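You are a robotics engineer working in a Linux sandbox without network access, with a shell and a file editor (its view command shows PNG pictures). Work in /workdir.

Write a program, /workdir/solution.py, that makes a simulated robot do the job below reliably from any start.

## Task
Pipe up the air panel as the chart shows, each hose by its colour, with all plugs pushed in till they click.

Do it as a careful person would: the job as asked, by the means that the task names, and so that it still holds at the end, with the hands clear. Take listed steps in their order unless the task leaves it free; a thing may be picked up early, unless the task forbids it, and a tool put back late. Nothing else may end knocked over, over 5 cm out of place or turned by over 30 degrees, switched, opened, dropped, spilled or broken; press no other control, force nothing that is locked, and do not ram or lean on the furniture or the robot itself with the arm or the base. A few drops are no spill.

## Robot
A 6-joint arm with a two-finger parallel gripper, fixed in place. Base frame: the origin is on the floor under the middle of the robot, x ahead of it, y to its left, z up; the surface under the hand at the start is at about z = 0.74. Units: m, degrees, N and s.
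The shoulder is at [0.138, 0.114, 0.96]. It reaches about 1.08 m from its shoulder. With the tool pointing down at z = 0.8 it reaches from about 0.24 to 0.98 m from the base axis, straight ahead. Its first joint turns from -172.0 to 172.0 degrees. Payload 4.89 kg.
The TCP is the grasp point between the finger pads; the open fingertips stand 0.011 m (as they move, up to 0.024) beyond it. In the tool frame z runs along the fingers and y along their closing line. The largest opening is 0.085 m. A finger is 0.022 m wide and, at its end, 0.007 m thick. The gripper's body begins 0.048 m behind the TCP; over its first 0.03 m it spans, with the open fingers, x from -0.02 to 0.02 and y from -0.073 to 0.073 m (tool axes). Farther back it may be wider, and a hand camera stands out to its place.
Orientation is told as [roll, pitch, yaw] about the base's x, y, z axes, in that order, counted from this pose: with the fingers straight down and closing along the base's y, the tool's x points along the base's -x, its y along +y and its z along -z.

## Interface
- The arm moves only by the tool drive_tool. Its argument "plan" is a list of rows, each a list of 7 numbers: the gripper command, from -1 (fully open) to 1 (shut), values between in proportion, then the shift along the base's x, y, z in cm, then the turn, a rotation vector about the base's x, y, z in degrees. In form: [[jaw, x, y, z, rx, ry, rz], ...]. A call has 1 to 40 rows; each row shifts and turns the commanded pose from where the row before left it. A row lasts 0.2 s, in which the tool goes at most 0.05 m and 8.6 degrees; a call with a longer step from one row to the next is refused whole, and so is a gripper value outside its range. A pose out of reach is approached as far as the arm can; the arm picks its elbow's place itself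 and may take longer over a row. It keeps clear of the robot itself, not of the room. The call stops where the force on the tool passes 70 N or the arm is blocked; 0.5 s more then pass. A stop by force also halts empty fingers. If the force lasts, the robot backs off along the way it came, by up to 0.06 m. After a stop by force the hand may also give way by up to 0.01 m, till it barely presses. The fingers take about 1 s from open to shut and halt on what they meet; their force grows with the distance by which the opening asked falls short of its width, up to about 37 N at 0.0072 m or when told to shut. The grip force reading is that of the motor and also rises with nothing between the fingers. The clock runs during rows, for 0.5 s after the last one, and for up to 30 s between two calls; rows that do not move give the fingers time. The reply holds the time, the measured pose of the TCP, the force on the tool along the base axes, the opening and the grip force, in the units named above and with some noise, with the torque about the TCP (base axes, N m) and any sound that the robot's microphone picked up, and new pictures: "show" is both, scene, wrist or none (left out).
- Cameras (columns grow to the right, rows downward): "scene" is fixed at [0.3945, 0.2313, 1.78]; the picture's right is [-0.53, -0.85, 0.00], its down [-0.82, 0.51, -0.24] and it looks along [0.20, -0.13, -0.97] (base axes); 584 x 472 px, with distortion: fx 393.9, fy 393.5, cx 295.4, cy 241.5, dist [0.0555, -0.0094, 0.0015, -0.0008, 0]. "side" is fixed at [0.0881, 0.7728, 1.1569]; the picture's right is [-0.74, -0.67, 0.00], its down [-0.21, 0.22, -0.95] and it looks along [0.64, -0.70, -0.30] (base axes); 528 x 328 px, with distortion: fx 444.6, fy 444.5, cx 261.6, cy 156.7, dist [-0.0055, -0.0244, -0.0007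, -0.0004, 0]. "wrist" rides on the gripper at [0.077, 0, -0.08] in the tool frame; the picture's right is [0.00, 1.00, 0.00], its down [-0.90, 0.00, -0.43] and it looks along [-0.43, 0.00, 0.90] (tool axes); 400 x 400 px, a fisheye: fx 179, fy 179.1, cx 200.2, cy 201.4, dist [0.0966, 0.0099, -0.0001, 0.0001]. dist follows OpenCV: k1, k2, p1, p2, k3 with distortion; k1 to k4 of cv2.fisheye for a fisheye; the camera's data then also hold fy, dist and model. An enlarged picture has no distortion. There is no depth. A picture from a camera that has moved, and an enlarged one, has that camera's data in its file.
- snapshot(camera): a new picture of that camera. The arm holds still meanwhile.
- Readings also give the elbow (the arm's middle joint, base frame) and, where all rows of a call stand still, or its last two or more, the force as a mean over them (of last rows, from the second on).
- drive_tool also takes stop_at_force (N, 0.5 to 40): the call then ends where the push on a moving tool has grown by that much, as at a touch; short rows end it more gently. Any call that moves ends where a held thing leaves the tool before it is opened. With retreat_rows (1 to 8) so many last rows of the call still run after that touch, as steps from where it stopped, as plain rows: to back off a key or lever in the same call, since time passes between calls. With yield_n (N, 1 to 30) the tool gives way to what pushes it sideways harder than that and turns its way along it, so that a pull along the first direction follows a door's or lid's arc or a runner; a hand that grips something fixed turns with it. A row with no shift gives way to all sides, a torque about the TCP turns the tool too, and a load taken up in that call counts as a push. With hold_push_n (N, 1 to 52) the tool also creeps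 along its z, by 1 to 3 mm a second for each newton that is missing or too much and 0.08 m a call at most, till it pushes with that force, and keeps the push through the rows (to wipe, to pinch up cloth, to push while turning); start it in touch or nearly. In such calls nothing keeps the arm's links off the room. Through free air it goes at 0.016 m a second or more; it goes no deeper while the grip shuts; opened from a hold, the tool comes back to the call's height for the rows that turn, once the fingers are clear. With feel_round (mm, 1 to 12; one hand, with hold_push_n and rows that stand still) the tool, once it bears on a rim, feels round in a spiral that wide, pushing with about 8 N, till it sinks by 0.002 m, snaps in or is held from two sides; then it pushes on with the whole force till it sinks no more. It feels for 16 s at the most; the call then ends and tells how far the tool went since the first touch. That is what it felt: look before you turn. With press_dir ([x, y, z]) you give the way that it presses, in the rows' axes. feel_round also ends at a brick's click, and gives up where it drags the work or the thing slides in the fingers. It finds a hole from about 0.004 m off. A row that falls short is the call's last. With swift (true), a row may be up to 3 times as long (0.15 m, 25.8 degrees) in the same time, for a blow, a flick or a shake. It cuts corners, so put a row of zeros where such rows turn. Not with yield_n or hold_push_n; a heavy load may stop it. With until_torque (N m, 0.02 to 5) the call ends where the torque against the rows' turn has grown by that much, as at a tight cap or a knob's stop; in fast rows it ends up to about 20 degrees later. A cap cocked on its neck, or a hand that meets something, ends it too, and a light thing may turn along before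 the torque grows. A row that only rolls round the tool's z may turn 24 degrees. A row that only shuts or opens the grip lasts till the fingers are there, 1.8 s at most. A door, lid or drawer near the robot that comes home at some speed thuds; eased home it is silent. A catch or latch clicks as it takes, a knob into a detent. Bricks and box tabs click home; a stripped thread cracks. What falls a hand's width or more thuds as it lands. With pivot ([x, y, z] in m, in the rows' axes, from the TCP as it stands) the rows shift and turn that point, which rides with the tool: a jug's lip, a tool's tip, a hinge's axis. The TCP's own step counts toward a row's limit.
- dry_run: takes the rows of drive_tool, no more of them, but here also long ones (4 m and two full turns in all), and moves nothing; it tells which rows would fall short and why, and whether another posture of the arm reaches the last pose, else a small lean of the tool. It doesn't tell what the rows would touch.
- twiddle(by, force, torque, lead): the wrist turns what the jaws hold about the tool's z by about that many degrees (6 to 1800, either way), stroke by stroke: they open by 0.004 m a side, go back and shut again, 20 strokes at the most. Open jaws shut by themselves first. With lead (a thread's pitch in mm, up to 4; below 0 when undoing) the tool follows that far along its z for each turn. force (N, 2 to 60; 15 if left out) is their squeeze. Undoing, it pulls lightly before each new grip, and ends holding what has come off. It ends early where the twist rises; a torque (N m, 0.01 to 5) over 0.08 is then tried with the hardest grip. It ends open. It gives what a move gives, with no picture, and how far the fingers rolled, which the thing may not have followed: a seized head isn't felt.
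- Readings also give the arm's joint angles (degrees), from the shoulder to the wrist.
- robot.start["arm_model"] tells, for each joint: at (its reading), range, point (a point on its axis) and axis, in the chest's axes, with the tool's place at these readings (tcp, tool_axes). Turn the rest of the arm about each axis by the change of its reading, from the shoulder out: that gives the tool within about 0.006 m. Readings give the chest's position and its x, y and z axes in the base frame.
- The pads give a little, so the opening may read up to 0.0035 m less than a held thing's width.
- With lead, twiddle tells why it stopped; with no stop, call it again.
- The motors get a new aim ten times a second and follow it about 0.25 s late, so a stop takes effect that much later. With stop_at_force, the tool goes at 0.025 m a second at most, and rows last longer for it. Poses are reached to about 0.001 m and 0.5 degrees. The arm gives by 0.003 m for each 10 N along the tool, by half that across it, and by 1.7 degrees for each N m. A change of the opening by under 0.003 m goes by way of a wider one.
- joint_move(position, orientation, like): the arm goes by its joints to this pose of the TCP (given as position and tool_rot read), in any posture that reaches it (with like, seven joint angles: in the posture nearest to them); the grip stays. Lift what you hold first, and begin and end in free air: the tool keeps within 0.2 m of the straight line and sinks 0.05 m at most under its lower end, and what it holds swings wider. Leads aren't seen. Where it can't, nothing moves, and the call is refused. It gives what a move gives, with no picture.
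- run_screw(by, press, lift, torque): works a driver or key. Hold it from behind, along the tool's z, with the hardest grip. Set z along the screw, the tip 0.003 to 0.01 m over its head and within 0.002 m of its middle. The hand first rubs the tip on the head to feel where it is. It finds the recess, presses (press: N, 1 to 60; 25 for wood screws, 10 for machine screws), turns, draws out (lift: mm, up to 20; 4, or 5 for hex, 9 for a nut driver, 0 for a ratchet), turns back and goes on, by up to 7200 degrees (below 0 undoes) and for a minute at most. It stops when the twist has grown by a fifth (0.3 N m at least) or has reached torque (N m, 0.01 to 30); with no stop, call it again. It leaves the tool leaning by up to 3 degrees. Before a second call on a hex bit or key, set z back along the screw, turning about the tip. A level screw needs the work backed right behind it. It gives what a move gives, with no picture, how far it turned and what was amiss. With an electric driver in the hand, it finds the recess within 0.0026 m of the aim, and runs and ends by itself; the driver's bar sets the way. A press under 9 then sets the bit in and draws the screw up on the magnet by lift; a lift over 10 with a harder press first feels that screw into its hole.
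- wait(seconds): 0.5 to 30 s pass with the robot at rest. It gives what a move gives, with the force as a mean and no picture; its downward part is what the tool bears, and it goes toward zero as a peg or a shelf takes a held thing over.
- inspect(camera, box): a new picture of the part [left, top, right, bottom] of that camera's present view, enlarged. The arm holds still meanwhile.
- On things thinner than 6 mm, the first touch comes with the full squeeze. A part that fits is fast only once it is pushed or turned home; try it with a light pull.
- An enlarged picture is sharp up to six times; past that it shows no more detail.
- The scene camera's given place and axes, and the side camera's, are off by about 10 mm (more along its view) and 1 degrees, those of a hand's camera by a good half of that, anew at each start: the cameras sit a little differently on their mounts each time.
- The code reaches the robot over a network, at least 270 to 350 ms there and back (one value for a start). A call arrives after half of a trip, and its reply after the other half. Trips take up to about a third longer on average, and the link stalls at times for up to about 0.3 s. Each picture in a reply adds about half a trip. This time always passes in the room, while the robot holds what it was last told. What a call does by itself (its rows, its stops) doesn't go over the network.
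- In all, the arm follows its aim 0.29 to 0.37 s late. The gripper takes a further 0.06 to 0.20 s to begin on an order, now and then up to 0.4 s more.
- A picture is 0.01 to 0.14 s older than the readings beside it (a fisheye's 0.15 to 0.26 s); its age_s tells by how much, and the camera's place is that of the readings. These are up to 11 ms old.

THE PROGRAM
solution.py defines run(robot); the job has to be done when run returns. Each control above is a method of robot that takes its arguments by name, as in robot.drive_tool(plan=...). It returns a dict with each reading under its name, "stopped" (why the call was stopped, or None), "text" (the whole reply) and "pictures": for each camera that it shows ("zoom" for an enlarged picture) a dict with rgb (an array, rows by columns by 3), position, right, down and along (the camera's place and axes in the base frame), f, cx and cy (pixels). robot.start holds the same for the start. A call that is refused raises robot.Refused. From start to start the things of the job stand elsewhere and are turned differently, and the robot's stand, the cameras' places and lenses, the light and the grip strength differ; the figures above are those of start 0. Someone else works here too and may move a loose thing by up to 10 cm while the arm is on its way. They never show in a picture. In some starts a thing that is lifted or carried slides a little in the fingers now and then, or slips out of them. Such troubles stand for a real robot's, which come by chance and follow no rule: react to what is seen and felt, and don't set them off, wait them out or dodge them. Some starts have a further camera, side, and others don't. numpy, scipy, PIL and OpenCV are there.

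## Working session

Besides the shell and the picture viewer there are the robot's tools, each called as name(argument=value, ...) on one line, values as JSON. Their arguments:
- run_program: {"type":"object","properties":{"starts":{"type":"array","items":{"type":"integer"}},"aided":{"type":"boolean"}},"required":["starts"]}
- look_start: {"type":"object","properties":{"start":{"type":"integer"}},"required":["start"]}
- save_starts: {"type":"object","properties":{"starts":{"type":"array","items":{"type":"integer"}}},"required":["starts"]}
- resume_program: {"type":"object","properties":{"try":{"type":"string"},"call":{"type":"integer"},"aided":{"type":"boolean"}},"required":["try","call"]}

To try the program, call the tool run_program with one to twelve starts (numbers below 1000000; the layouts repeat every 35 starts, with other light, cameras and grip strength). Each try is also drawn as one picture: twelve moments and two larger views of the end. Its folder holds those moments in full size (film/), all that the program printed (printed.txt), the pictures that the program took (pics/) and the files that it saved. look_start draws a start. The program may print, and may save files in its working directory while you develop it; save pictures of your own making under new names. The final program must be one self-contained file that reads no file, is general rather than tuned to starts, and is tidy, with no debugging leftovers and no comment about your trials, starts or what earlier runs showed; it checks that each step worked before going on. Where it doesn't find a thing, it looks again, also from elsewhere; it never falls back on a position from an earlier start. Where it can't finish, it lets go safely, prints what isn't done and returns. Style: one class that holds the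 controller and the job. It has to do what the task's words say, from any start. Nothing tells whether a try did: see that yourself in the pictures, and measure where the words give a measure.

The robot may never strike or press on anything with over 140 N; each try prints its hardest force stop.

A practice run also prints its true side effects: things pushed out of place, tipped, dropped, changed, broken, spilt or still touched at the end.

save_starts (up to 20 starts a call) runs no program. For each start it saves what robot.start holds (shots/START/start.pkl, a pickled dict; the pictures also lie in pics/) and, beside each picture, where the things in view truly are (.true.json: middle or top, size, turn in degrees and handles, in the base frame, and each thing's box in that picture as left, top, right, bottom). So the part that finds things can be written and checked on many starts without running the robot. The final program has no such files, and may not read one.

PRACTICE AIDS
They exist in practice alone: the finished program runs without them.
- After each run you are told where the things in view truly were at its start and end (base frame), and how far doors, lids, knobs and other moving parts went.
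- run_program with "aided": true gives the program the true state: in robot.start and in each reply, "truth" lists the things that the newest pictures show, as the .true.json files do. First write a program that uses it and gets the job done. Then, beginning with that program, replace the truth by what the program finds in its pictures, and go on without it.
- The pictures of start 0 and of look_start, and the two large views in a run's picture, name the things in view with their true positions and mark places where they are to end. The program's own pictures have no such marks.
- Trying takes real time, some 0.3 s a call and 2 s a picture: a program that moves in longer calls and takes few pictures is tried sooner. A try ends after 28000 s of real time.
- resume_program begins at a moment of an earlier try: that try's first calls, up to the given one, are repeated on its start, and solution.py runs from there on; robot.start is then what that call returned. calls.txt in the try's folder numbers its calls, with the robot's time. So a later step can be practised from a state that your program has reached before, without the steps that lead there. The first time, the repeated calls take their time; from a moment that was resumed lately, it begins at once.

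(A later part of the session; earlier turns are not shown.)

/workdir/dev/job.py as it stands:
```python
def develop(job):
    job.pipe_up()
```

```bash
cd /workdir/dev && cat build.sh && cat harness.py && wc -l main.py && sed -n 1,420p main.py
```

```text
#!/bin/bash
cd /workdir; cat dev/main.py dev/harness.py ${1:-dev/job.py} > solution.py; python3 -m py_compile solution.py


# ---- development harness
import copy as _copy, base64 as _b64, pickle as _pickle, traceback as _tb, builtins as _bi
_LOG = open('log.txt', 'w'); KEEP = []
def print(*a, **k):
    _bi.print(*a, file=_LOG, flush=True)
    if a and isinstance(a[0], str) and a[0].startswith(('Not', 'All', 'DONE')): _bi.print(*a)
def keep(tag, job, **data):
    KEEP.append(dict(tag=tag, origin=job.origin.copy(), heading=job.heading, call=job.robot.n, truths=list(job.robot.truths), state=_copy.deepcopy({k: v for k, v in vars(job).items() if k not in ('robot', 'reply', 'lens')}), **data))
class _Logged:
    def __init__(s, robot): s._r = robot; s.start = robot.start; s.Refused = robot.Refused; s.n = 0; s.truth = None; s.truths = []
    def __getattr__(s, name):
        def call(**kw):
            r = getattr(s._r, name)(**kw); s.n += 1; s.truth = r.get('truth'); s.truths = (s.truths + [s.truth])[-2:]
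            if name == 'drive_tool':
                extra = [l for l in r['text'].split('\n') if not l.startswith(('t:','position','tool_rot','force:','torque','opening','grip_force','joint','elbow','chest','mean','hardest','stops so'))]
                print(f"   #{s.n} t{r['t']} n{len(kw['plan'])} p{r['position']} r{r['tool_rot']} F{r['force']} o{r['opening']} e{r['joint angles'][3]}", str(extra or '')[:200])
            elif name != 'dry_run' or 'short' in r['text']: print(f"   #{s.n} {name}", r['text'][:110] if name == 'dry_run' else '')
            return r
        return call
def run(robot):
    if 'RESUME' in globals():
        job = PanelPiper.__new__(PanelPiper); vars(job).update(_pickle.loads(_b64.b64decode(RESUME)))
        job.lens['rgb'] = np.zeros(job.lens['rgb'], np.uint8)
        job.robot = _Logged(robot); job.reply = robot.start; job.adopt_pose()
    else: job = PanelPiper(_Logged(robot))
    job.robot.job = job
    try: develop(job)
    except Exception:
        print(_tb.format_exc()); _bi.print(_tb.format_exc()[-600:])
    finally: _pickle.dump(KEEP, open('keep.pkl', 'wb'))
959 main.py
"""Pipes up the air panel: finds the sockets, traces the hoses and plugs them in."""
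from collections import namedtuple

import cv2
import numpy as np
from scipy import ndimage
from scipy.optimize import least_squares, linear_sum_assignment
from scipy.spatial.transform import Rotation

# The panel frame has its origin on the table under the mouth of port P, x into
# the sockets, y along the row of sockets and z up. Lengths are in metres.
PORTS = {"STOP OUT": 0.245, "STOP IN": 0.170, "P": 0.0, "1": -0.042, "2": -0.084,
         "3": -0.126, "4": -0.168, "5": -0.210, "VAC": -0.290, "LIFT UP": -0.365,
         "LIFT DOWN": -0.470}
PORT_HEIGHT = 0.040
AIR_OUTLET = np.array([-0.003, 0.082, 0.02])
TABLE_EDGE = -0.29
TABLE_HEIGHT = 0.74
# A wall stands to the right of the table; the forearm clears it with the wrist left of this.
RIGHT_LIMIT = -0.54

# The chart: each hose from left to right. The red one comes fixed to the AIR unit.
CHART = {"red": [("AIR", "P")],
         "black": [("STOP OUT", "2"), ("STOP IN", "1")],
         "blue": [("3", "LIFT DOWN"), ("5", "LIFT UP")],
         "white": [("4", "VAC")]}
HOSE_LENGTH = {"red": 0.25, "black": 0.458, "blue": 0.458, "white": 0.26}
COLOURS = {port: colour for colour, hoses in CHART.items() for hose in hoses for port in hose}
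# The long spans are closed last, so that they do not come to lie over loose plugs.
Half = namedtuple("Half", "middle ports")
LEFT = Half(0.12, ["STOP IN", "STOP OUT", "P", "1", "2"])
RIGHT = Half(-0.31, ["LIFT UP", "LIFT DOWN", "VAC", "4", "5", "3"])
STAGES = [(LEFT, LEFT.ports[:3])] + 4 * [(RIGHT, RIGHT.ports), (LEFT, LEFT.ports)]

# A plug, measured from the middle of its sleeve.
PLUG_RADIUS, COLLAR, NOSE, TAIL = 0.007, 0.0185, 0.028, 0.019
# How it looks from above: a layer, a stretch along it and one across it (mm), and a weight.
PLUG_PATTERN = [("own", (-8, 8), (-5, 5), 0.1), ("any", (-8, 8), (-5, 5), 0.375),
                ("own", (-8, 8), (-11, -9), -0.08), ("own", (-8, 8), (9, 11), -0.08),
                ("own", (-15, -13), (-5, 5), -0.22), ("metal", (13, 23), (-1, 1), 0.28),
                ("hose", (-28, -22), (0, 0), 0.19), ("hose", (-42, -30), (0, 0), 0.125),
                ("hose", (32, 40), (0, 0), -0.04)]

FINGERS_DOWN = np.diag([-1.0, 1.0, -1.0])
CAMERA_IN_TOOL = np.array([0.077, 0.0, -0.08])
FINGERTIP = 0.0244
FULL_OPENING, PLUG_OPENING, HOSE_OPENING = 0.085, 0.021, 0.011
# The arm: where its first two axes meet, the links of its wrist and the length of the rest.
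SHOULDER = np.array([0.06, 0.0, 0.96])
WRIST_ASIDE, WRIST_AHEAD, WRIST_TO_TCP, ARM_LENGTH = 0.134, 0.1, 0.242, 0.817
CARRY_HEIGHT = 0.068
X, Y, Z = np.eye(3)
CELL = 0.001
HOSE_STEP = 0.004

Plug = namedtuple("Plug", "colour centre heading score")
Way = namedtuple("Way", "cost points headings")
Grip = namedtuple("Grip", "shift depth pitch roll")
LooseEnd = namedtuple("LooseEnd", "plug way anchor goals")


class PanelPiper:
    """The controller of the arm and the job it does."""

    def __init__(self, robot):
        self.robot = robot
        self.reply = robot.start
        self.origin = np.zeros(3)
        self.heading = 0.0
        self.camera_error = np.zeros(6)
        self.jaw = -1.0
        self.aim, self.angles = np.zeros(3), np.zeros(3)
        self.adopt_pose()
        self.lens = robot.start["pictures"]["wrist"]
        self.lens_axes = self.camera_axes(self.lens) @ self.rotation(self.angles)
        self.reading_bias = (self.aim + self.rotation(self.angles) @ CAMERA_IN_TOOL
                             - self.lens["position"])
        self.seated = {"AIR"}
        self.pairings = {}
        self.mishaps = []
        self.leans = {}
        self.outline = self.hand_outline()

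    # ---------------------------------------------------------------- frames

    @staticmethod
    def rotation(angles):
        """The tool's axes, as columns, for [pitch, roll, yaw] in degrees, turned in that order."""
        return Rotation.from_euler("yxz", angles, degrees=True).as_matrix() @ FINGERS_DOWN

    @staticmethod
    def spin(degrees):
        return Rotation.from_euler("z", degrees, degrees=True).as_matrix()

    def to_base(self, points):
        return np.asarray(points) @ self.spin(self.heading).T + self.origin

    def to_panel(self, points):
        return (np.asarray(points) - self.origin) @ self.spin(self.heading)

    @staticmethod
    def mouth(port):
        return np.array([0.0, PORTS[port], PORT_HEIGHT])

    # ---------------------------------------------------------------- motion

    def tcp(self):
        """The measured place of the TCP in the panel frame."""
        return self.to_panel(self.reply["position"] - self.reading_bias)

    def measured_angles(self):
        angles = Rotation.from_euler("xyz", self.reply["tool_rot"], degrees=True).as_euler("yxz", degrees=True)
        return angles - 360 * np.round((angles - self.angles) / 360)

    def adopt_pose(self):
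        """Takes the measured pose as the commanded one."""
        self.aim, self.angles = np.array(self.reply["position"], float), self.measured_angles()

    def path(self, poses, step):
        """The commanded (place, angles) in the base frame, from now through these poses."""
        path = [(self.aim, self.angles)]
        for place, lean in poses:
            start, goal = path[-1], (self.to_base(place) + self.reading_bias, np.add(lean, self.heading * Z))
            count = int(max(np.linalg.norm(goal[0] - start[0]) / step, np.abs(goal[1] - start[1]).sum() / 8)) + 1
            path += zip(*(np.linspace(a, b, count + 1)[1:] for a, b in zip(start, goal)))
        return path

    def rows(self, path):
        return [[self.jaw, *(100 * (after[0] - before[0])).tolist(),
                 *Rotation.from_matrix(self.rotation(after[1]) @ self.rotation(before[1]).T)
                 .as_rotvec(degrees=True).tolist()] for before, after in zip(path, path[1:])]

    def reaches(self, pose, spare=0.01):
        """Whether the arm is long enough for a pose."""
        along = self.spin(self.heading) @ self.rotation(pose[1])[:, 2]
        wrist = self.to_base(pose[0]) - WRIST_TO_TCP * along - SHOULDER
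        turn = np.arctan2(wrist[1], wrist[0]) - np.arcsin(WRIST_ASIDE / np.hypot(*wrist[:2]))
        aside = self.spin(np.degrees(turn)) @ Y
        back = np.cross(aside, along)
        span = wrist - WRIST_ASIDE * aside + WRIST_AHEAD * back / np.linalg.norm(back)
        return np.linalg.norm(span) < ARM_LENGTH - spare

    def move(self, *poses, step=0.04, **options):
        """Goes through the poses and comes to rest; False if the arm stopped or fell short."""
        path = self.path(poses, step)
        path += path[-1:] * 2
        for first in range(0, len(path) - 1, 40):
            part = path[first:first + 41]
            self.reply = self.robot.drive_tool(plan=self.rows(part), **options)
            self.aim, self.angles = part[-1]
            if "on the row's line" in self.reply["text"]:
                places, angles = (ndimage.zoom(np.array(values), (20, 1), order=1) for values in zip(*part))
                nearest = np.linalg.norm(places - self.reply["position"], axis=1).argmin()
                self.aim, self.angles = places[nearest], angles[nearest]
                return False
            if self.reply["stopped"] or np.linalg.norm(self.reply["position"] - self.aim) > 0.006:
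                self.adopt_pose()
                return False
        print("   d", np.round(1000 * (self.reply["position"] - self.aim), 1), np.round(self.measured_angles() - self.angles, 1))  #DEV
        # What the commanded pose has drifted by is taken out bit by bit.
        self.aim = self.aim + 0.35 * (self.reply["position"] - self.aim)
        self.angles = self.angles + 0.35 * (self.measured_angles() - self.angles)
        return True

    def withdrawn(self, pose, distance):
        """The pose that lies this far back along the fingers."""
        return pose[0] - distance * self.rotation(pose[1])[:, 2], pose[1]

    def present_pose(self):
        return self.to_panel(self.aim - self.reading_bias), self.angles - self.heading * Z

    def set_opening(self, width):
        self.jaw = 1.0 - 2.0 * width / FULL_OPENING
        self.reply = self.robot.drive_tool(plan=[[self.jaw, 0, 0, 0, 0, 0, 0]])

    # --------------------------------------------------------------- cameras

    @staticmethod
    def camera_axes(picture):
        return np.array([picture["right"], picture["down"], picture["along"]], float)

    def corrected(self, picture, error):
        """A picture of the hand camera with the error of its mount taken out."""
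        axes = self.camera_axes(picture)
        right, down, along = Rotation.from_rotvec(error[3:]).as_matrix().T @ axes
        return dict(picture, position=picture["position"] + error[:3] @ axes,
                    right=right, down=down, along=along)

    def project(self, picture, points):
        """Pixels at which a picture shows points of the panel frame."""
        seen = (self.to_base(points) - picture["position"]) @ self.camera_axes(picture).T
        depth = np.maximum(seen[..., 2:], 1e-6)
        flat = seen[..., :2] / depth
        radius = np.linalg.norm(flat, axis=-1, keepdims=True) + 1e-12
        if picture.get("model") == "fisheye":
            angle = np.arctan(radius)
            flat = flat / radius * angle * np.polyval([*picture["dist"][::-1], 1.0], angle ** 2)
        elif picture.get("model") == "radial":
            flat = flat * np.polyval([picture["dist"][1], picture["dist"][0], 1.0],
                                     np.minimum(radius, 1.5) ** 2)
        return flat * [picture["f"], picture.get("fy", picture["f"])] + [picture["cx"], picture["cy"]]

    def rectify(self, pictures, grid):
        """The colours that the pictures show at a grid of points; NaN where unseen."""
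        image = np.full(grid.shape, np.nan, np.float32)
        best = np.zeros(grid.shape[:2])
        for picture in pictures:
            pixels = self.project(picture, grid).astype(np.float32)
            size = np.array(picture["rgb"].shape[1::-1]) - 1
            inside = np.minimum(pixels, size - pixels).min(axis=-1)
            colours = cv2.remap(picture["rgb"], pixels[..., 0], pixels[..., 1], cv2.INTER_LINEAR)
            better = inside > best
            image[better], best[better] = colours[better], inside[better]
        return image

    @staticmethod
    def grid(centre, down, across, half_down, half_across, cell):
        """Points of a rectangle, as rows by columns by 3."""
        rows, columns = (np.arange(-round(half / cell), round(half / cell) + 1) * cell
                         for half in (half_down, half_across))
        return centre + rows[:, None, None] * down + columns[None, :, None] * across

    def zoom(self, points):
        """An enlarged picture of the hand camera that covers these points, as it is given."""
        tool = self.rotation(self.measured_angles())
        right, down, along = self.lens_axes @ tool.T
        place = self.reply["position"] - self.reading_bias + tool @ CAMERA_IN_TOOL
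        view = dict(self.lens, position=place, right=right, down=down, along=along)
        pixels = self.project(self.corrected(view, self.camera_error), points).reshape(-1, 2)
        size = np.array(self.lens["rgb"].shape[1::-1])
        low = np.clip(pixels.min(axis=0), 0, size - 30)
        high = np.clip(pixels.max(axis=0), low + 30, size)
        box = [int(value) for value in (*low, *high)]
        return self.robot.inspect(camera="wrist", box=box)["pictures"]["zoom"]

    def look(self, points):
        return self.corrected(self.zoom(points), self.camera_error)

    def place_camera(self, place, angles):
        """Brings the hand camera to a place, or as near to it as the arm reaches with ease."""
        place = np.maximum(place - self.rotation(angles) @ CAMERA_IN_TOOL, [-np.inf, RIGHT_LIMIT, 0])
        inward = (self.to_panel(SHOULDER) - place) * [1, 1, 0]
        while not self.reaches((place, angles), 0.02):
            place = place + 0.01 * inward
        return self.move((place, angles))

    # ------------------------------------------------------------- the panel

    def match_sockets(self, pictures, centre, reach, turns, cell):
        """Sets the panel frame to where the row of brass sockets shows best.

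        Returns how many of the sockets show there.
        """
        grid = self.grid(np.array([*centre[:2], PORT_HEIGHT]), X, Y, *reach, cell)
        image = self.rectify(pictures, grid)
        red, green, blue = np.moveaxis(np.nan_to_num(image) + 8, -1, 0)
        warmth = np.log(np.minimum(red, green) / blue)
        warmth = np.maximum(warmth, np.median(warmth[red > 8]))
        brass = (ndimage.gaussian_filter(warmth, 0.004 / cell)
                 - ndimage.gaussian_filter(warmth, 0.012 / cell))
        brass = np.tanh(brass / 0.08).astype(np.float32)
        along = np.array(list(PORTS.values()))
        best = (-np.inf,)
        for turn in turns:
            offsets = np.outer(along, self.spin(turn)[:2, 1]) / cell
            shifted = [cv2.warpAffine(brass, np.array([[1, 0, -column], [0, 1, -row]]),
                                      brass.shape[::-1]) for row, column in offsets]
            total = sum(shifted)
            peak = np.unravel_index(np.argmax(total), total.shape)
            if total[peak] > best[0]:
                best = (total[peak], grid[peak], turn, sum(s[peak] > 0.25 for s in shifted))
        _, place, turn, count = best
        self.origin = self.to_base(place - PORT_HEIGHT * Z)
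        self.heading += turn
        return count

    def find_bores(self, picture, reach):
        """Pixels of the bores that show near where they are expected, by port."""
        cell = 0.0004
        radius = np.linalg.norm(self.grid(np.zeros(3), Z, Y, 0.0068, 0.0068, cell), axis=-1)
        template = np.clip((radius - 0.0030) / 0.0008 + 0.5, 0, 1).astype(np.float32)
        disc = (radius < 0.0068).astype(np.float32)
        found = {}
        for port in PORTS:
            grid = self.grid(self.mouth(port), Z, Y, reach + 0.007, reach + 0.007, cell)
            image = self.rectify([picture], grid)
            if np.isnan(image[tuple(np.array(grid.shape[:2]) // 2)]).any():
                continue
            shade = np.nan_to_num(image[..., 0] - 0.5 * image[..., 2])
            match = np.nan_to_num(cv2.matchTemplate(shade, template, cv2.TM_CCOEFF_NORMED, mask=disc),
                                  posinf=0)
            match[ndimage.maximum_filter(np.isnan(image[..., 0]), len(disc))
                  [len(disc) // 2:, len(disc) // 2:][:len(match), :len(match)]] = 0
            if match.max() < 0.8:
                continue
            weight = np.maximum(match - 0.85 * match.max(), 0)
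            row, column = np.array(ndimage.center_of_mass(weight)) + len(disc) // 2
            found[port] = self.project(picture, grid[0, 0] + cell * (row * Z + column * Y))
        return found

    def adjust(self, sightings):
        """Fits the panel frame and the camera's mount to the bores seen; gives the miss in pixels."""
        def misses(values):
            self.camera_error, self.origin, self.heading = values[:6], values[6:9], np.degrees(values[9])
            errors = [self.project(self.corrected(picture, self.camera_error), self.mouth(port)) - pixel
                      for picture, bores in sightings for port, pixel in bores.items()]
            return np.r_[np.ravel(errors), values[:3] / 0.02, values[3:6] / 0.03]

        guess = np.r_[self.camera_error, self.origin, np.radians(self.heading)]
        fit = least_squares(misses, guess, x_scale=1e-3, loss="soft_l1", f_scale=0.5)
        return float(np.percentile(np.abs(misses(fit.x)[:-6]), 90))

    def calibrate(self):
        """Measures the panel from near by, and with it the hand camera's own place."""
        pictures = []
        for middle in (0.17, -0.11, -0.38):
            target = np.array([0.0, middle, PORT_HEIGHT])
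            self.place_camera(target + [-0.23, 0, 0.15], [-35, 0, 0])
            pictures.append(self.zoom([target - 0.14 * Y, target + 0.14 * Y]))
        views = [self.corrected(picture, self.camera_error) for picture in pictures]
        if self.match_sockets(views, -0.11 * Y, (0.08, 0.46), np.arange(-4, 4.1, 0.25), 0.001) < 9:
            return False
        sightings = [(picture, self.find_bores(view, 0.012)) for picture, view in zip(pictures, views)]
        if sum(len(bores) for _, bores in sightings) < 8:
            return False
        self.adjust(sightings)
        target = np.array([0.0, -0.105, PORT_HEIGHT])
        for offset, angles in (([-0.14, 0.0, 0.11], [0, 0, 0]),
                               ([-0.16, -0.06, 0.13], [-25, 0, 35]),
                               ([-0.16, 0.07, 0.13], [-30, -30, -20]),
                               ([-0.16, 0.06, 0.13], [-25, 0, -55]),
                               ([-0.16, -0.07, 0.13], [-30, 30, 20])):
            self.place_camera(target + offset, angles)
            picture = self.zoom([target - 0.085 * Y, target + 0.085 * Y])
            sightings.append((picture, self.find_bores(self.corrected(picture, self.camera_error), 0.012)))
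            miss = self.adjust(sightings)
        print("calib", [len(b) for _, b in sightings], round(miss, 2), np.round(self.camera_error * 1000, 1), np.round(self.origin, 4), round(self.heading, 2))  #DEV
        return miss < 1.0 and sum(bool(bores) for _, bores in sightings) >= 6

    def find_panel(self):
        """Looks for the panel with the fixed camera, then with the hand camera from several places."""
        for side in (None, 0.2, -0.1, 0.45):
            self.origin, self.heading = TABLE_HEIGHT * Z, 0.0
            self.camera_error = np.zeros(6)
            if side is None:
                picture = self.robot.start["pictures"]["scene"]
            else:
                self.place_camera(np.array([0.45, side, 0.38]), [-20, 0, 0])
                picture = self.robot.snapshot(camera="wrist")["pictures"]["wrist"]
            count = self.match_sockets([picture], 0.7 * X, (0.5, 0.9), np.arange(-45, 45.1, 0.75), 0.003)
            if count >= 8 and self.calibrate():
                return True
        return False

    # ------------------------------------------------------- plugs and hoses

    @staticmethod
    def ramp(values, low, high):
        return np.clip((values - low) / (high - low), 0, 1)

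    def against_table(self, picture):
        """The picture as logarithms of its colours over those of the table around."""
        rgb = picture["rgb"]
        height = self.to_panel(picture["position"])[2]
        shrink = min(1.0, height / picture["f"] / 0.0022)
        small = cv2.resize(rgb, None, fx=shrink, fy=shrink, interpolation=cv2.INTER_AREA)
        corners = [[x, y, 0] for x, y in ((TABLE_EDGE, -0.8), (TABLE_EDGE, 0.6), (-0.005, 0.6), (-0.005, -0.8))]
        outline = self.project(picture, np.linspace(corners, np.roll(corners, -1, axis=0), 20, axis=1))
        on_table = cv2.fillPoly(np.zeros(small.shape[:2], np.uint8),
                                [np.clip(shrink * outline, -1e4, 1e4).reshape(-1, 2).astype(np.int32)], 1)
        padded, on_table = np.pad(small, ((15, 15), (15, 15), (0, 0))), np.pad(on_table, 15)
        # Black and white in turns leave a median as it is.
        padded[on_table == 0] = 255 * (np.indices(on_table.shape).sum(axis=0) % 2)[on_table == 0, None]
        table = cv2.resize(cv2.medianBlur(padded, 31)[15:-15, 15:-15], rgb.shape[1::-1])
        return dict(picture, rgb=np.log((rgb + np.float32(10)) / (table + np.float32(10))))

    def colour_maps(self, pictures, centre, half_x, half_y):
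        """How much each cell of a level rectangle looks like each hose colour, from 0 to 1."""
        grid = self.grid(np.asarray(centre), X, Y, half_x, half_y, CELL)
        ratios = self.rectify([self.against_table(picture) for picture in pictures], grid)
        red, green, blue = np.moveaxis(np.nan_to_num(ratios), -1, 0)
        maps = {"red": self.ramp(red - (green + blue) / 2, 0.15, 0.6),
                "blue": self.ramp(blue - red, 0.3, 0.75)}
        plain = (1 - np.maximum(maps["red"], maps["blue"])) ** 2
        maps["white"] = plain * self.ramp(green, -0.05, 0.1) * self.ramp(blue - red, 0.04, 0.11)
        # Shadows keep the warm tint of the table; black and bare metal lack it.
        darkness, grey = -(red + green + blue) / 3, ndimage.gaussian_filter(blue - red, 0.001 / CELL)
        maps["black"] = plain * self.ramp(darkness + 2 * grey, 0.45, 0.9) * self.ramp(darkness, 0.15, 0.35)
        return dict(maps, things=np.max(list(maps.values()), axis=0),
                    metal=plain * (1 - maps["black"]) * self.ramp(grey, 0.04, 0.12),
                    corner=grid[0, 0, :2], level=centre[2], eye=self.to_panel(pictures[0]["position"]))

    @staticmethod
    def sample(maps, layer, points):
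        """Values of a layer of the maps at level points."""
        cells = np.moveaxis((points - maps["corner"]) / CELL, -1, 0)
        return ndimage.map_coordinates(layer, cells, order=1)

    @staticmethod
    def direction(heading):
        return np.stack([np.cos(np.radians(heading)), np.sin(np.radians(heading))], axis=-1)

    def patch(self, maps, layer, centres, headings, along, across):
        """Values of a layer on a rectangle that rides with a plug; its ranges are in millimetres."""
        ahead, aside = (0.001 * part.ravel() for part in np.meshgrid(
            np.arange(along[0], along[1] + 1, 2), np.arange(across[0], across[1] + 1, 2)))
        nose, left = (self.direction(np.asarray(headings) + turn)[..., None, :] for turn in (0, 90))
        return self.sample(maps, layer, centres[..., None, :] + ahead[:, None] * nose
                           + aside[:, None] * left)

    def layers(self, maps, colour):
        """Where a colour shows, where it shows or may be covered, where its hose may run, and metal."""
        covered = np.max([maps[other] for other in ("red", "blue", "black") if other != colour], axis=0)
        return {"own": maps[colour].copy(), "any": np.maximum(maps[colour], covered), "metal": maps["metal"],
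                "hose": ndimage.maximum_filter(np.maximum(maps[colour], 0.5 * covered), 5)}

    def fit_plug(self, maps, layers, colour, centre, headings, reach, cell=CELL):
        """The plug that fits best near a place: a sleeve, metal at both ends, a hose behind."""
        centres = self.grid(centre[:2], X[:2], Y[:2], reach, reach, cell).reshape(-1, 1, 2)
        shares = [self.patch(maps, layers[layer], centres, headings, along, across).mean(axis=-1)
```

```bash
cd /workdir/dev && sed -n 420,959p main.py | head -300
```

```text
        shares = [self.patch(maps, layers[layer], centres, headings, along, across).mean(axis=-1)
                  for layer, along, across, _ in PLUG_PATTERN]
        score = sum(share * part[-1] for share, part in zip(shares, PLUG_PATTERN)) * self.ramp(shares[0], 0.1, 0.35)
        place, turn = np.unravel_index(np.argmax(score), score.shape)
        return Plug(colour, np.r_[centres[place, 0], maps["level"]], float(headings[turn]), score.max())

    def find_plugs(self, maps, colour, count):
        """Up to so many plugs of a colour that lie on the table, the clearest first."""
        plugs, layers = [], self.layers(maps, colour)
        places = maps["corner"] + CELL * np.moveaxis(np.indices(maps[colour].shape), 0, -1)
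        for port in self.seated & set(PORTS):
            seat = np.linalg.norm(places - self.flatten(maps, self.mouth(port) - COLLAR * X), axis=-1) < 0.016
            layers["own"][seat] = layers["any"][seat] = 0
        rest = layers["own"] * (places[..., 0] < -0.004) * (places[..., 0] > TABLE_EDGE - 0.01)
        for _ in range(12):
            blobs = ndimage.gaussian_filter(rest, 0.004 / CELL)
            peak = np.unravel_index(blobs.argmax(), blobs.shape)
            if blobs[peak] < 0.45:
                break
            plug = self.fit_plug(maps, layers, colour, places[peak], np.arange(-180, 180, 10), 0.008, 0.002)
            plug = self.fit_plug(maps, layers, colour, plug.centre, plug.heading + np.arange(-8, 9, 2), 0.002)
            along, across = np.moveaxis((places - plug.centre[:2]) @ self.spin(plug.heading)[:2, :2], -1, 0)
            sleeve = (abs(along) < 0.013) & (abs(across) < 0.0075)
            rest[sleeve | (np.linalg.norm(places - places[peak], axis=-1) < 0.005)] = 0
            if plug.score > 0.68:
                plugs.append(plug)
                layers["own"][sleeve] = layers["any"][sleeve] = 0
        return sorted(plugs, key=lambda plug: 0.02 * self.mishaps_at(plug.centre) - plug.score)[:count]

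    @staticmethod
    def flatten(maps, point):
        """Where a point shows in the maps."""
        ray = point - maps["eye"]
        return (maps["eye"] + ray * (maps["level"] - maps["eye"][2]) / ray[2])[:2]

    @staticmethod
    def stroke(maps, points, width):
        """A layer that is 1 along a line through these points, so many cells wide."""
        layer = np.zeros(maps["things"].shape, np.uint8)
        cells = np.round((points - maps["corner"]) / CELL).astype(np.int32)
        return cv2.polylines(layer, [cells[:, ::-1]], False, 1, width)

    def trace(self, maps, colour, plugs, first):
        """Follows the hose from one of the plugs, by a beam search.

        Gives the cheapest way of the hose's length to each plug, and last the cheapest to
        anywhere, as (cost, points, headings).
        """
        hidden = np.max([maps[other] for other in CHART if other != colour], axis=0)
        shown = ndimage.gaussian_filter(np.maximum(maps[colour], 0.5 * hidden), 0.001 / CELL)
        on_hose = 1 - (1 - shown / np.maximum(ndimage.maximum_filter(shown, 5), 0.6)) ** 2
        noses = np.array([plug.heading for plug in plugs])
        tails = np.array([self.flatten(maps, plug.centre - TAIL * self.spin(plug.heading) @ X)
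                          for plug in plugs])
        bends = np.array([0, -5, 5, -11, 11, -20, 20, -32, 32])
        places, headings, total = tails[[first]], noses[[first]] + 180.0, np.zeros(1)
        steps, best = [], [(np.inf, 0, 0)] * (len(plugs) + 1)
        for travelled in np.arange(HOSE_STEP, 1.1 * HOSE_LENGTH[colour], HOSE_STEP):
            headings = (headings[:, None] + bends).ravel()
            places = np.repeat(places, len(bends), axis=0) + HOSE_STEP * self.direction(headings)
            fit = np.maximum(self.sample(maps, on_hose, places), 0.95 * (places[:, 0] < TABLE_EDGE))
            total = (total[:, None] + (bends / 25) ** 2).ravel() + 2 * (1 - fit)
            order = np.argsort(total)[:np.count_nonzero(total < total.min() + 14)]
            cells = np.c_[places[order] // 0.002, headings[order] % 360 // 8] @ [1e5, 1e2, 1]
            keep = order[np.sort(np.unique(cells, return_index=True)[1])[:1500]]
            places, headings, total = places[keep], headings[keep], total[keep]
            steps.append((places, headings, keep // len(bends)))
            misfit = (np.linalg.norm(places[:, None] - tails, axis=-1) / 0.003
                      + 3 * (1 - np.cos(np.radians(headings[:, None] - noses))))
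            costs = (total[:, None] + np.pad(misfit, ((0, 0), (0, 1)))
                     + ((travelled - HOSE_LENGTH[colour]) / 0.015) ** 2)
            best = [min(old, (new.min(), len(steps), new.argmin())) for old, new in zip(best, costs.T)]
        ways = []
        for cost, count, index in best:
            way = []
            for places, headings, parents in steps[count - 1::-1]:
                way.insert(0, (*places[index], headings[index]))
                index = parents[index]
            ways.append(Way(min(cost, 35.0), np.array(way)[:, :2], np.array(way)[:, 2]))
        return ways

    def find_ends(self, maps, colour):
        """The ends of the hoses of a colour, the port of each (or None) and the ways between them.

        A plug that does not show is taken to be where its hose runs to.
        """
        ports = [port for hose in CHART[colour] for port in hose if port in self.seated]
        ends = [Plug(colour, AIR_OUTLET + TAIL * X if port == "AIR" else self.mouth(port) - COLLAR * X, 0.0, 1.0)
                for port in ports]
        count = 2 * len(CHART[colour])
        ends += self.find_plugs(maps, colour, count - len(ends))
        while True:
            ways = [self.trace(maps, colour, ends, first) for first in range(len(ends))]
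            if len(ends) in (0, count):
                return ends, ports + [None] * (len(ends) - len(ports)), ways
            nearest = [min((way for other, way in enumerate(row[:-1]) if other != end),
                           key=lambda way: way.cost, default=row[-1]) for end, row in enumerate(ways)]
            lonely = np.argmax([way.cost for way in nearest])
            rest = maps[colour]
            if len(ends) == 3:
                rest = rest * (1 - 0.5 * self.stroke(maps, min(nearest, key=lambda way: way.cost).points, 7))
            way = self.trace(dict(maps, **{colour: rest}), colour, ends, lonely)[-1]
            centre = way.points[-1] + TAIL * self.direction(way.headings[-1])
            ends.append(Plug(colour, np.r_[centre, PLUG_RADIUS], way.headings[-1], 0.0))

    def pair_up(self, ends, ways):
        """The ways in which hoses may join these ends, as (cost, partner of each), the likeliest first.

        What earlier looks showed counts too, where the ends are known again.
        """
        if len(ends) == 2:
            return [(0.0, (1, 0))]
        costs = np.array([[way.cost for way in row[:-1]] for row in ways])
        costs = np.minimum(costs, costs.T)
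        places = np.array([end.centre for end in ends])
        if ends[0].colour in self.pairings:
            earlier_places, earlier_costs = self.pairings[ends[0].colour]
            gaps = np.linalg.norm(places[:, None] - earlier_places, axis=-1)
            now, then = linear_sum_assignment(np.minimum(gaps, 0.04))
            if np.count_nonzero(gaps[now, then] > 0.02) <= 1:
                costs = costs + earlier_costs[np.ix_(then, then)]
        self.pairings[ends[0].colour] = (places, costs)
        return sorted((costs[range(4), partners].sum() / 2, partners)
                      for partners in ((1, 0, 3, 2), (2, 3, 0, 1), (3, 2, 1, 0)))

    def note_move(self, plug, place):
        """Remembers where a plug was put, so that it is known again."""
        if plug.colour in self.pairings:
            places = self.pairings[plug.colour][0]
            places[np.linalg.norm(places - plug.centre, axis=1).argmin()] = place

    # -------------------------------------------------------------- gripping

    @staticmethod
    def hand_outline():
        """Points on the outside of the hand at its ready opening, in the tool frame."""
        heights = np.arange(0, 0.151, 0.005)
        wide = np.interp(heights, [0, 0.038, 0.05, 0.065, 0.085], [0.018, 0.025, 0.037, 0.054, 0.066])
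        thick = np.interp(heights, [0.045, 0.05], [0.011, 0.02])
        points = [(a * x, b * y, height) for x, y, height in zip(thick, wide, heights)
                  for a in (-1, 0, 1) for b in (-1, -0.5, 0.5, 1)]
        points += [(x, y, 0.11) for x in (-0.06, 0.065, 0.098) for y in (-0.025, 0, 0.025)]
        return np.array(points) * [1, 1, -1] + FINGERTIP * Z

    def hand_fits(self, pose):
        """Whether the arm reaches a pose, clear of the wall, the panel and the plugs in it."""
        x, y, z = (pose[0] + self.outline @ self.rotation(pose[1]).T).T
        hit = (x > 0) & (z < 0.007) | (x > 0.006) & (z < 0.082) | (x > 0.012) & (z < 0.12)
        for port, along in PORTS.items():
            front = -0.042 if port in self.seated else -0.003
            hit |= (x > front) & (np.hypot(y - along, z - PORT_HEIGHT) < 0.012)
        return (not hit.any() and self.withdrawn(pose, 0.2)[0][1] > RIGHT_LIMIT
                and self.reaches(pose) and self.reaches(self.withdrawn(pose, 0.07), 0.003))

    def holding_pose(self, centre, heading, grip):
        """The pose of the TCP at which the fingers have a plug in this grip."""
        angles = np.array([grip.pitch, grip.roll, heading], float)
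        return self.withdrawn((centre + grip.shift * self.spin(heading) @ X, angles),
                              FINGERTIP - grip.depth)

    def wrist_heading(self, place, heading):
        """A heading, counted so that the wrist can turn to it at this place."""
        place = self.to_base(place)
        middle = np.degrees(np.arctan2(place[1], place[0] - SHOULDER[0])) - self.heading
        return middle + np.clip((heading - middle + 180) % 360 - 180, -168, 168)

    def clutter(self, maps, centre, heading, along, across):
        """The share that things take of a strip on either side of an axis; ranges in millimetres."""
        return max(self.ramp(self.patch(maps, maps["things"], centre[:2], heading, along, side), 0.5, 0.9).mean()
                   for side in (across, (-across[1], -across[0])))

    def plan_grip(self, maps, plug, pitch):
        """A firm grip on a plug that lies on the table, with room for the hand; or None."""
        heading = self.wrist_heading(plug.centre, plug.heading)
        shifts = {shift: self.clutter(maps, plug.centre, heading, 1000 * shift + np.array([-11, 11]), (9, 15))
                  for shift in (-0.002, -0.005, 0.001)}
        for shift in sorted(shifts, key=shifts.get):
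            if not plug.score or shifts[shift] > 0.025:
                break
            for roll in (0, 5, -5, 10, -10, 15, -15):
                tilt, lean = np.radians([abs(pitch), abs(roll)])
                depth = ((PLUG_RADIUS - 0.001 - 0.0125 * np.sin(lean)) / np.cos(lean)
                         - 0.011 * np.sin(tilt)) / np.cos(tilt)
                grip = Grip(shift, depth, pitch, roll)
                if depth > 0.002 and self.hand_fits(self.holding_pose(plug.centre, heading, grip)):
                    return grip
        return None

    def grip_as_taken(self, centre, heading, grip):
        """The grip that the fingers really have, from where the arm stood when they shut."""
        _, aside, along = self.rotation([grip.pitch, grip.roll, heading]).T
        shift, behind, _ = np.linalg.solve(np.c_[self.spin(heading) @ X, -along, aside], self.tcp() - centre)
        return grip._replace(shift=shift, depth=FINGERTIP - behind)

    def holds(self, low, high):
        return self.jaw > 0.99 and low < self.reply["opening"] < high

    def holds_plug(self):
        return self.holds(0.0105, 0.0165)

    def let_go(self):
        """Opens the fingers and takes them up out of the way."""
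        self.set_opening(PLUG_OPENING if self.reply["opening"] > 0.008 else HOSE_OPENING)
        self.move(self.withdrawn(self.present_pose(), 0.07))

    def look_closely(self, place, heading):
        """Colour maps round a place on the table, seen from straight above."""
        self.place_camera(np.r_[place[:2], 0.24], [0, 0, self.wrist_heading(place, heading)])
        picture = self.look([place + self.spin(heading) @ [ahead, aside, 0]
                             for ahead in (-0.07, 0.07) for aside in (-0.07, 0.07)])
        keep('hover', self, pictures=[picture], place=place, plug_heading=heading)  #DEV
        return self.colour_maps([picture], place, 0.08, 0.08)

    def take(self, pose, opening):
        """Lowers the open fingers to a pose and, if they get there, shuts them."""
        above = self.withdrawn(pose, 0.07)
        self.set_opening(opening)
        if self.move((above[0] + 0.03 * Z, above[1]), above):
            self.move(pose, step=0.005, stop_at_force=7)
            if self.tcp()[2] < pose[0][2] + 0.0025:
                self.set_opening(0)

    def mishaps_at(self, place):
        """How often something was tried in vain at this place."""
        return sum(np.linalg.norm(place[:2] - other[:2]) < 0.012 for other in self.mishaps)

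    # ------------------------------------------------- moving plugs into the open

    def plan_hose_grip(self, maps, way):
        """The best hold on a hose, close behind its plug, as (index, spot, heading, grip); or None."""
        options = []
        for index in range(2, len(way.points) - 10):
            spot = np.r_[way.points[index], 0]
            heading = min((self.wrist_heading(spot, way.headings[index] + flip) for flip in (0, 180)), key=abs)
            clutter = self.clutter(maps, spot, heading, (-10, 10), (5, 11))
            if spot[0] < TABLE_EDGE + 0.015 or clutter > 0.25:
                continue
            cost = index * HOSE_STEP + clutter + 0.06 * self.mishaps_at(spot)
            # Only next to the plug does the hose lie high enough for fingers that lean sideways.
            for roll in (0, 10, -10, 20, -20) if index < 5 else (0,):
                for pitch in (0, 12, -12, 22, -22) if abs(roll) < 20 else (0,):
                    raised = 0.012 * np.sin(np.radians([abs(pitch), abs(roll)])).sum() + 0.0002
                    options.append((cost + 0.001 * (abs(pitch) + abs(roll)),
                                    (index, spot, heading, Grip(0, -raised, pitch, roll))))
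        holds = (hold for _, hold in sorted(options, key=lambda option: option[0]))
        return next((hold for hold in holds if self.hand_fits(self.holding_pose(*hold[1:]))), None)

    def plan_landing(self, maps, end, index, spot, heading, grip):
        """Where to take that hold, for the plug to come to lie in the open; or None."""
        plug = end.plug
        source = np.r_[max(plug.centre[0], TABLE_EDGE), plug.centre[1]]
        lead = np.linalg.norm(source - spot[:2]) + source[0] - plug.centre[0]
        goals = self.grid(spot[:2], X[:2], Y[:2], 0.2, 0.2, 0.01).reshape(-1, 2)
        span = np.linalg.norm(source - goals, axis=1)
        # A short end of hose carries the plug along stiffly, a long one tows it.
        limp = self.ramp(lead, 0.05, 0.15)
        landing = goals + (limp * lead * (source - goals) / np.maximum(span, 1e-6)[:, None]
                           + (1 - limp) * (plug.centre[:2] - spot[:2]))
        nose = NOSE * self.direction(plug.heading)
        own = self.stroke(maps, np.r_[[plug.centre[:2] + nose], end.way.points[:index + 10]], 17)
        room = ndimage.distance_transform_edt(maps["things"] * (1 - own) < 0.5) * CELL
        travel = np.linalg.norm(goals - spot[:2], axis=1)
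        merit = (sum(np.minimum(self.sample(maps, room, place), wanted)
                     for place, wanted in ((landing, 0.035), (landing + nose, 0.02), (goals, 0.015)))
                 - 0.1 * travel - np.maximum(0.03 - travel, 0) - limp * np.maximum(lead + 0.04 - span, 0)
                 - 0.25 * np.maximum(landing[:, 0] + 0.16, 0) - np.maximum(landing[:, 0] + 0.08, 0)
                 - 2 * np.maximum(TABLE_EDGE + 0.05 - np.minimum(landing[:, 0], goals[:, 0] + 0.02), 0))
        if end.anchor is not None:
            slack = (len(end.way.points) - index) * HOSE_STEP - 0.05
            merit -= 5 * np.maximum(np.linalg.norm(goals - end.anchor[:2] + TAIL * X[:2], axis=1) - slack, 0)
        for best in np.argsort(-merit)[:300]:
            if self.hand_fits(self.holding_pose(np.r_[goals[best], 0], heading, grip)):
                print("tug", index, spot.round(3), round(heading), grip[2:], "->", goals[best].round(3), "plug to", landing[best].round(3), merit[best].round(3))  #DEV
                return np.r_[goals[best], 0]
        return None

    def clear_plug(self, maps, end):
        """Moves a plug into the open by its hose."""
        hold = self.plan_hose_grip(maps, end.way)
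        goal = hold and self.plan_landing(maps, end, *hold)
        if goal is None:
            return
        index, spot, heading, grip = hold
        self.mishaps.append(spot)
        close = self.look_closely(spot + PLUG_RADIUS * Z, heading)
        aside = np.arange(-0.01, 0.0101, 0.0005)
        spots = spot + np.outer(aside, self.spin(heading) @ Y)
        shown = self.patch(close, close[end.plug.colour], spots[:, :2], heading, (-6, 6), (-2, 2)).mean(axis=-1)
        if shown.max() < 0.4:
            return
        places = [spots[np.argmax(shown - 30 * abs(aside))]]
        self.take(self.holding_pose(places[0], heading, grip), HOSE_OPENING)
        if self.holds(0.0005, 0.008):
            # A plug that may lie under a hose is drawn out before it is lifted.
            behind = places[0] + 0.05 * self.spin(end.way.headings[index]) @ X
            if (self.clutter(maps, end.plug.centre, end.plug.heading, (-26, 30), (9, 13)) > 0.02
                    and behind[0] > TABLE_EDGE + 0.02 and self.hand_fits(self.holding_pose(behind, heading, grip))):
                places.append(behind)
            route = [place + 0.004 * Z for place in places] + [places[-1] + 0.03 * Z, goal + 0.03 * Z, goal + 0.004 * Z]
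            if self.move(*(self.holding_pose(place, heading, grip) for place in route), step=0.01, stop_at_force=5):
```

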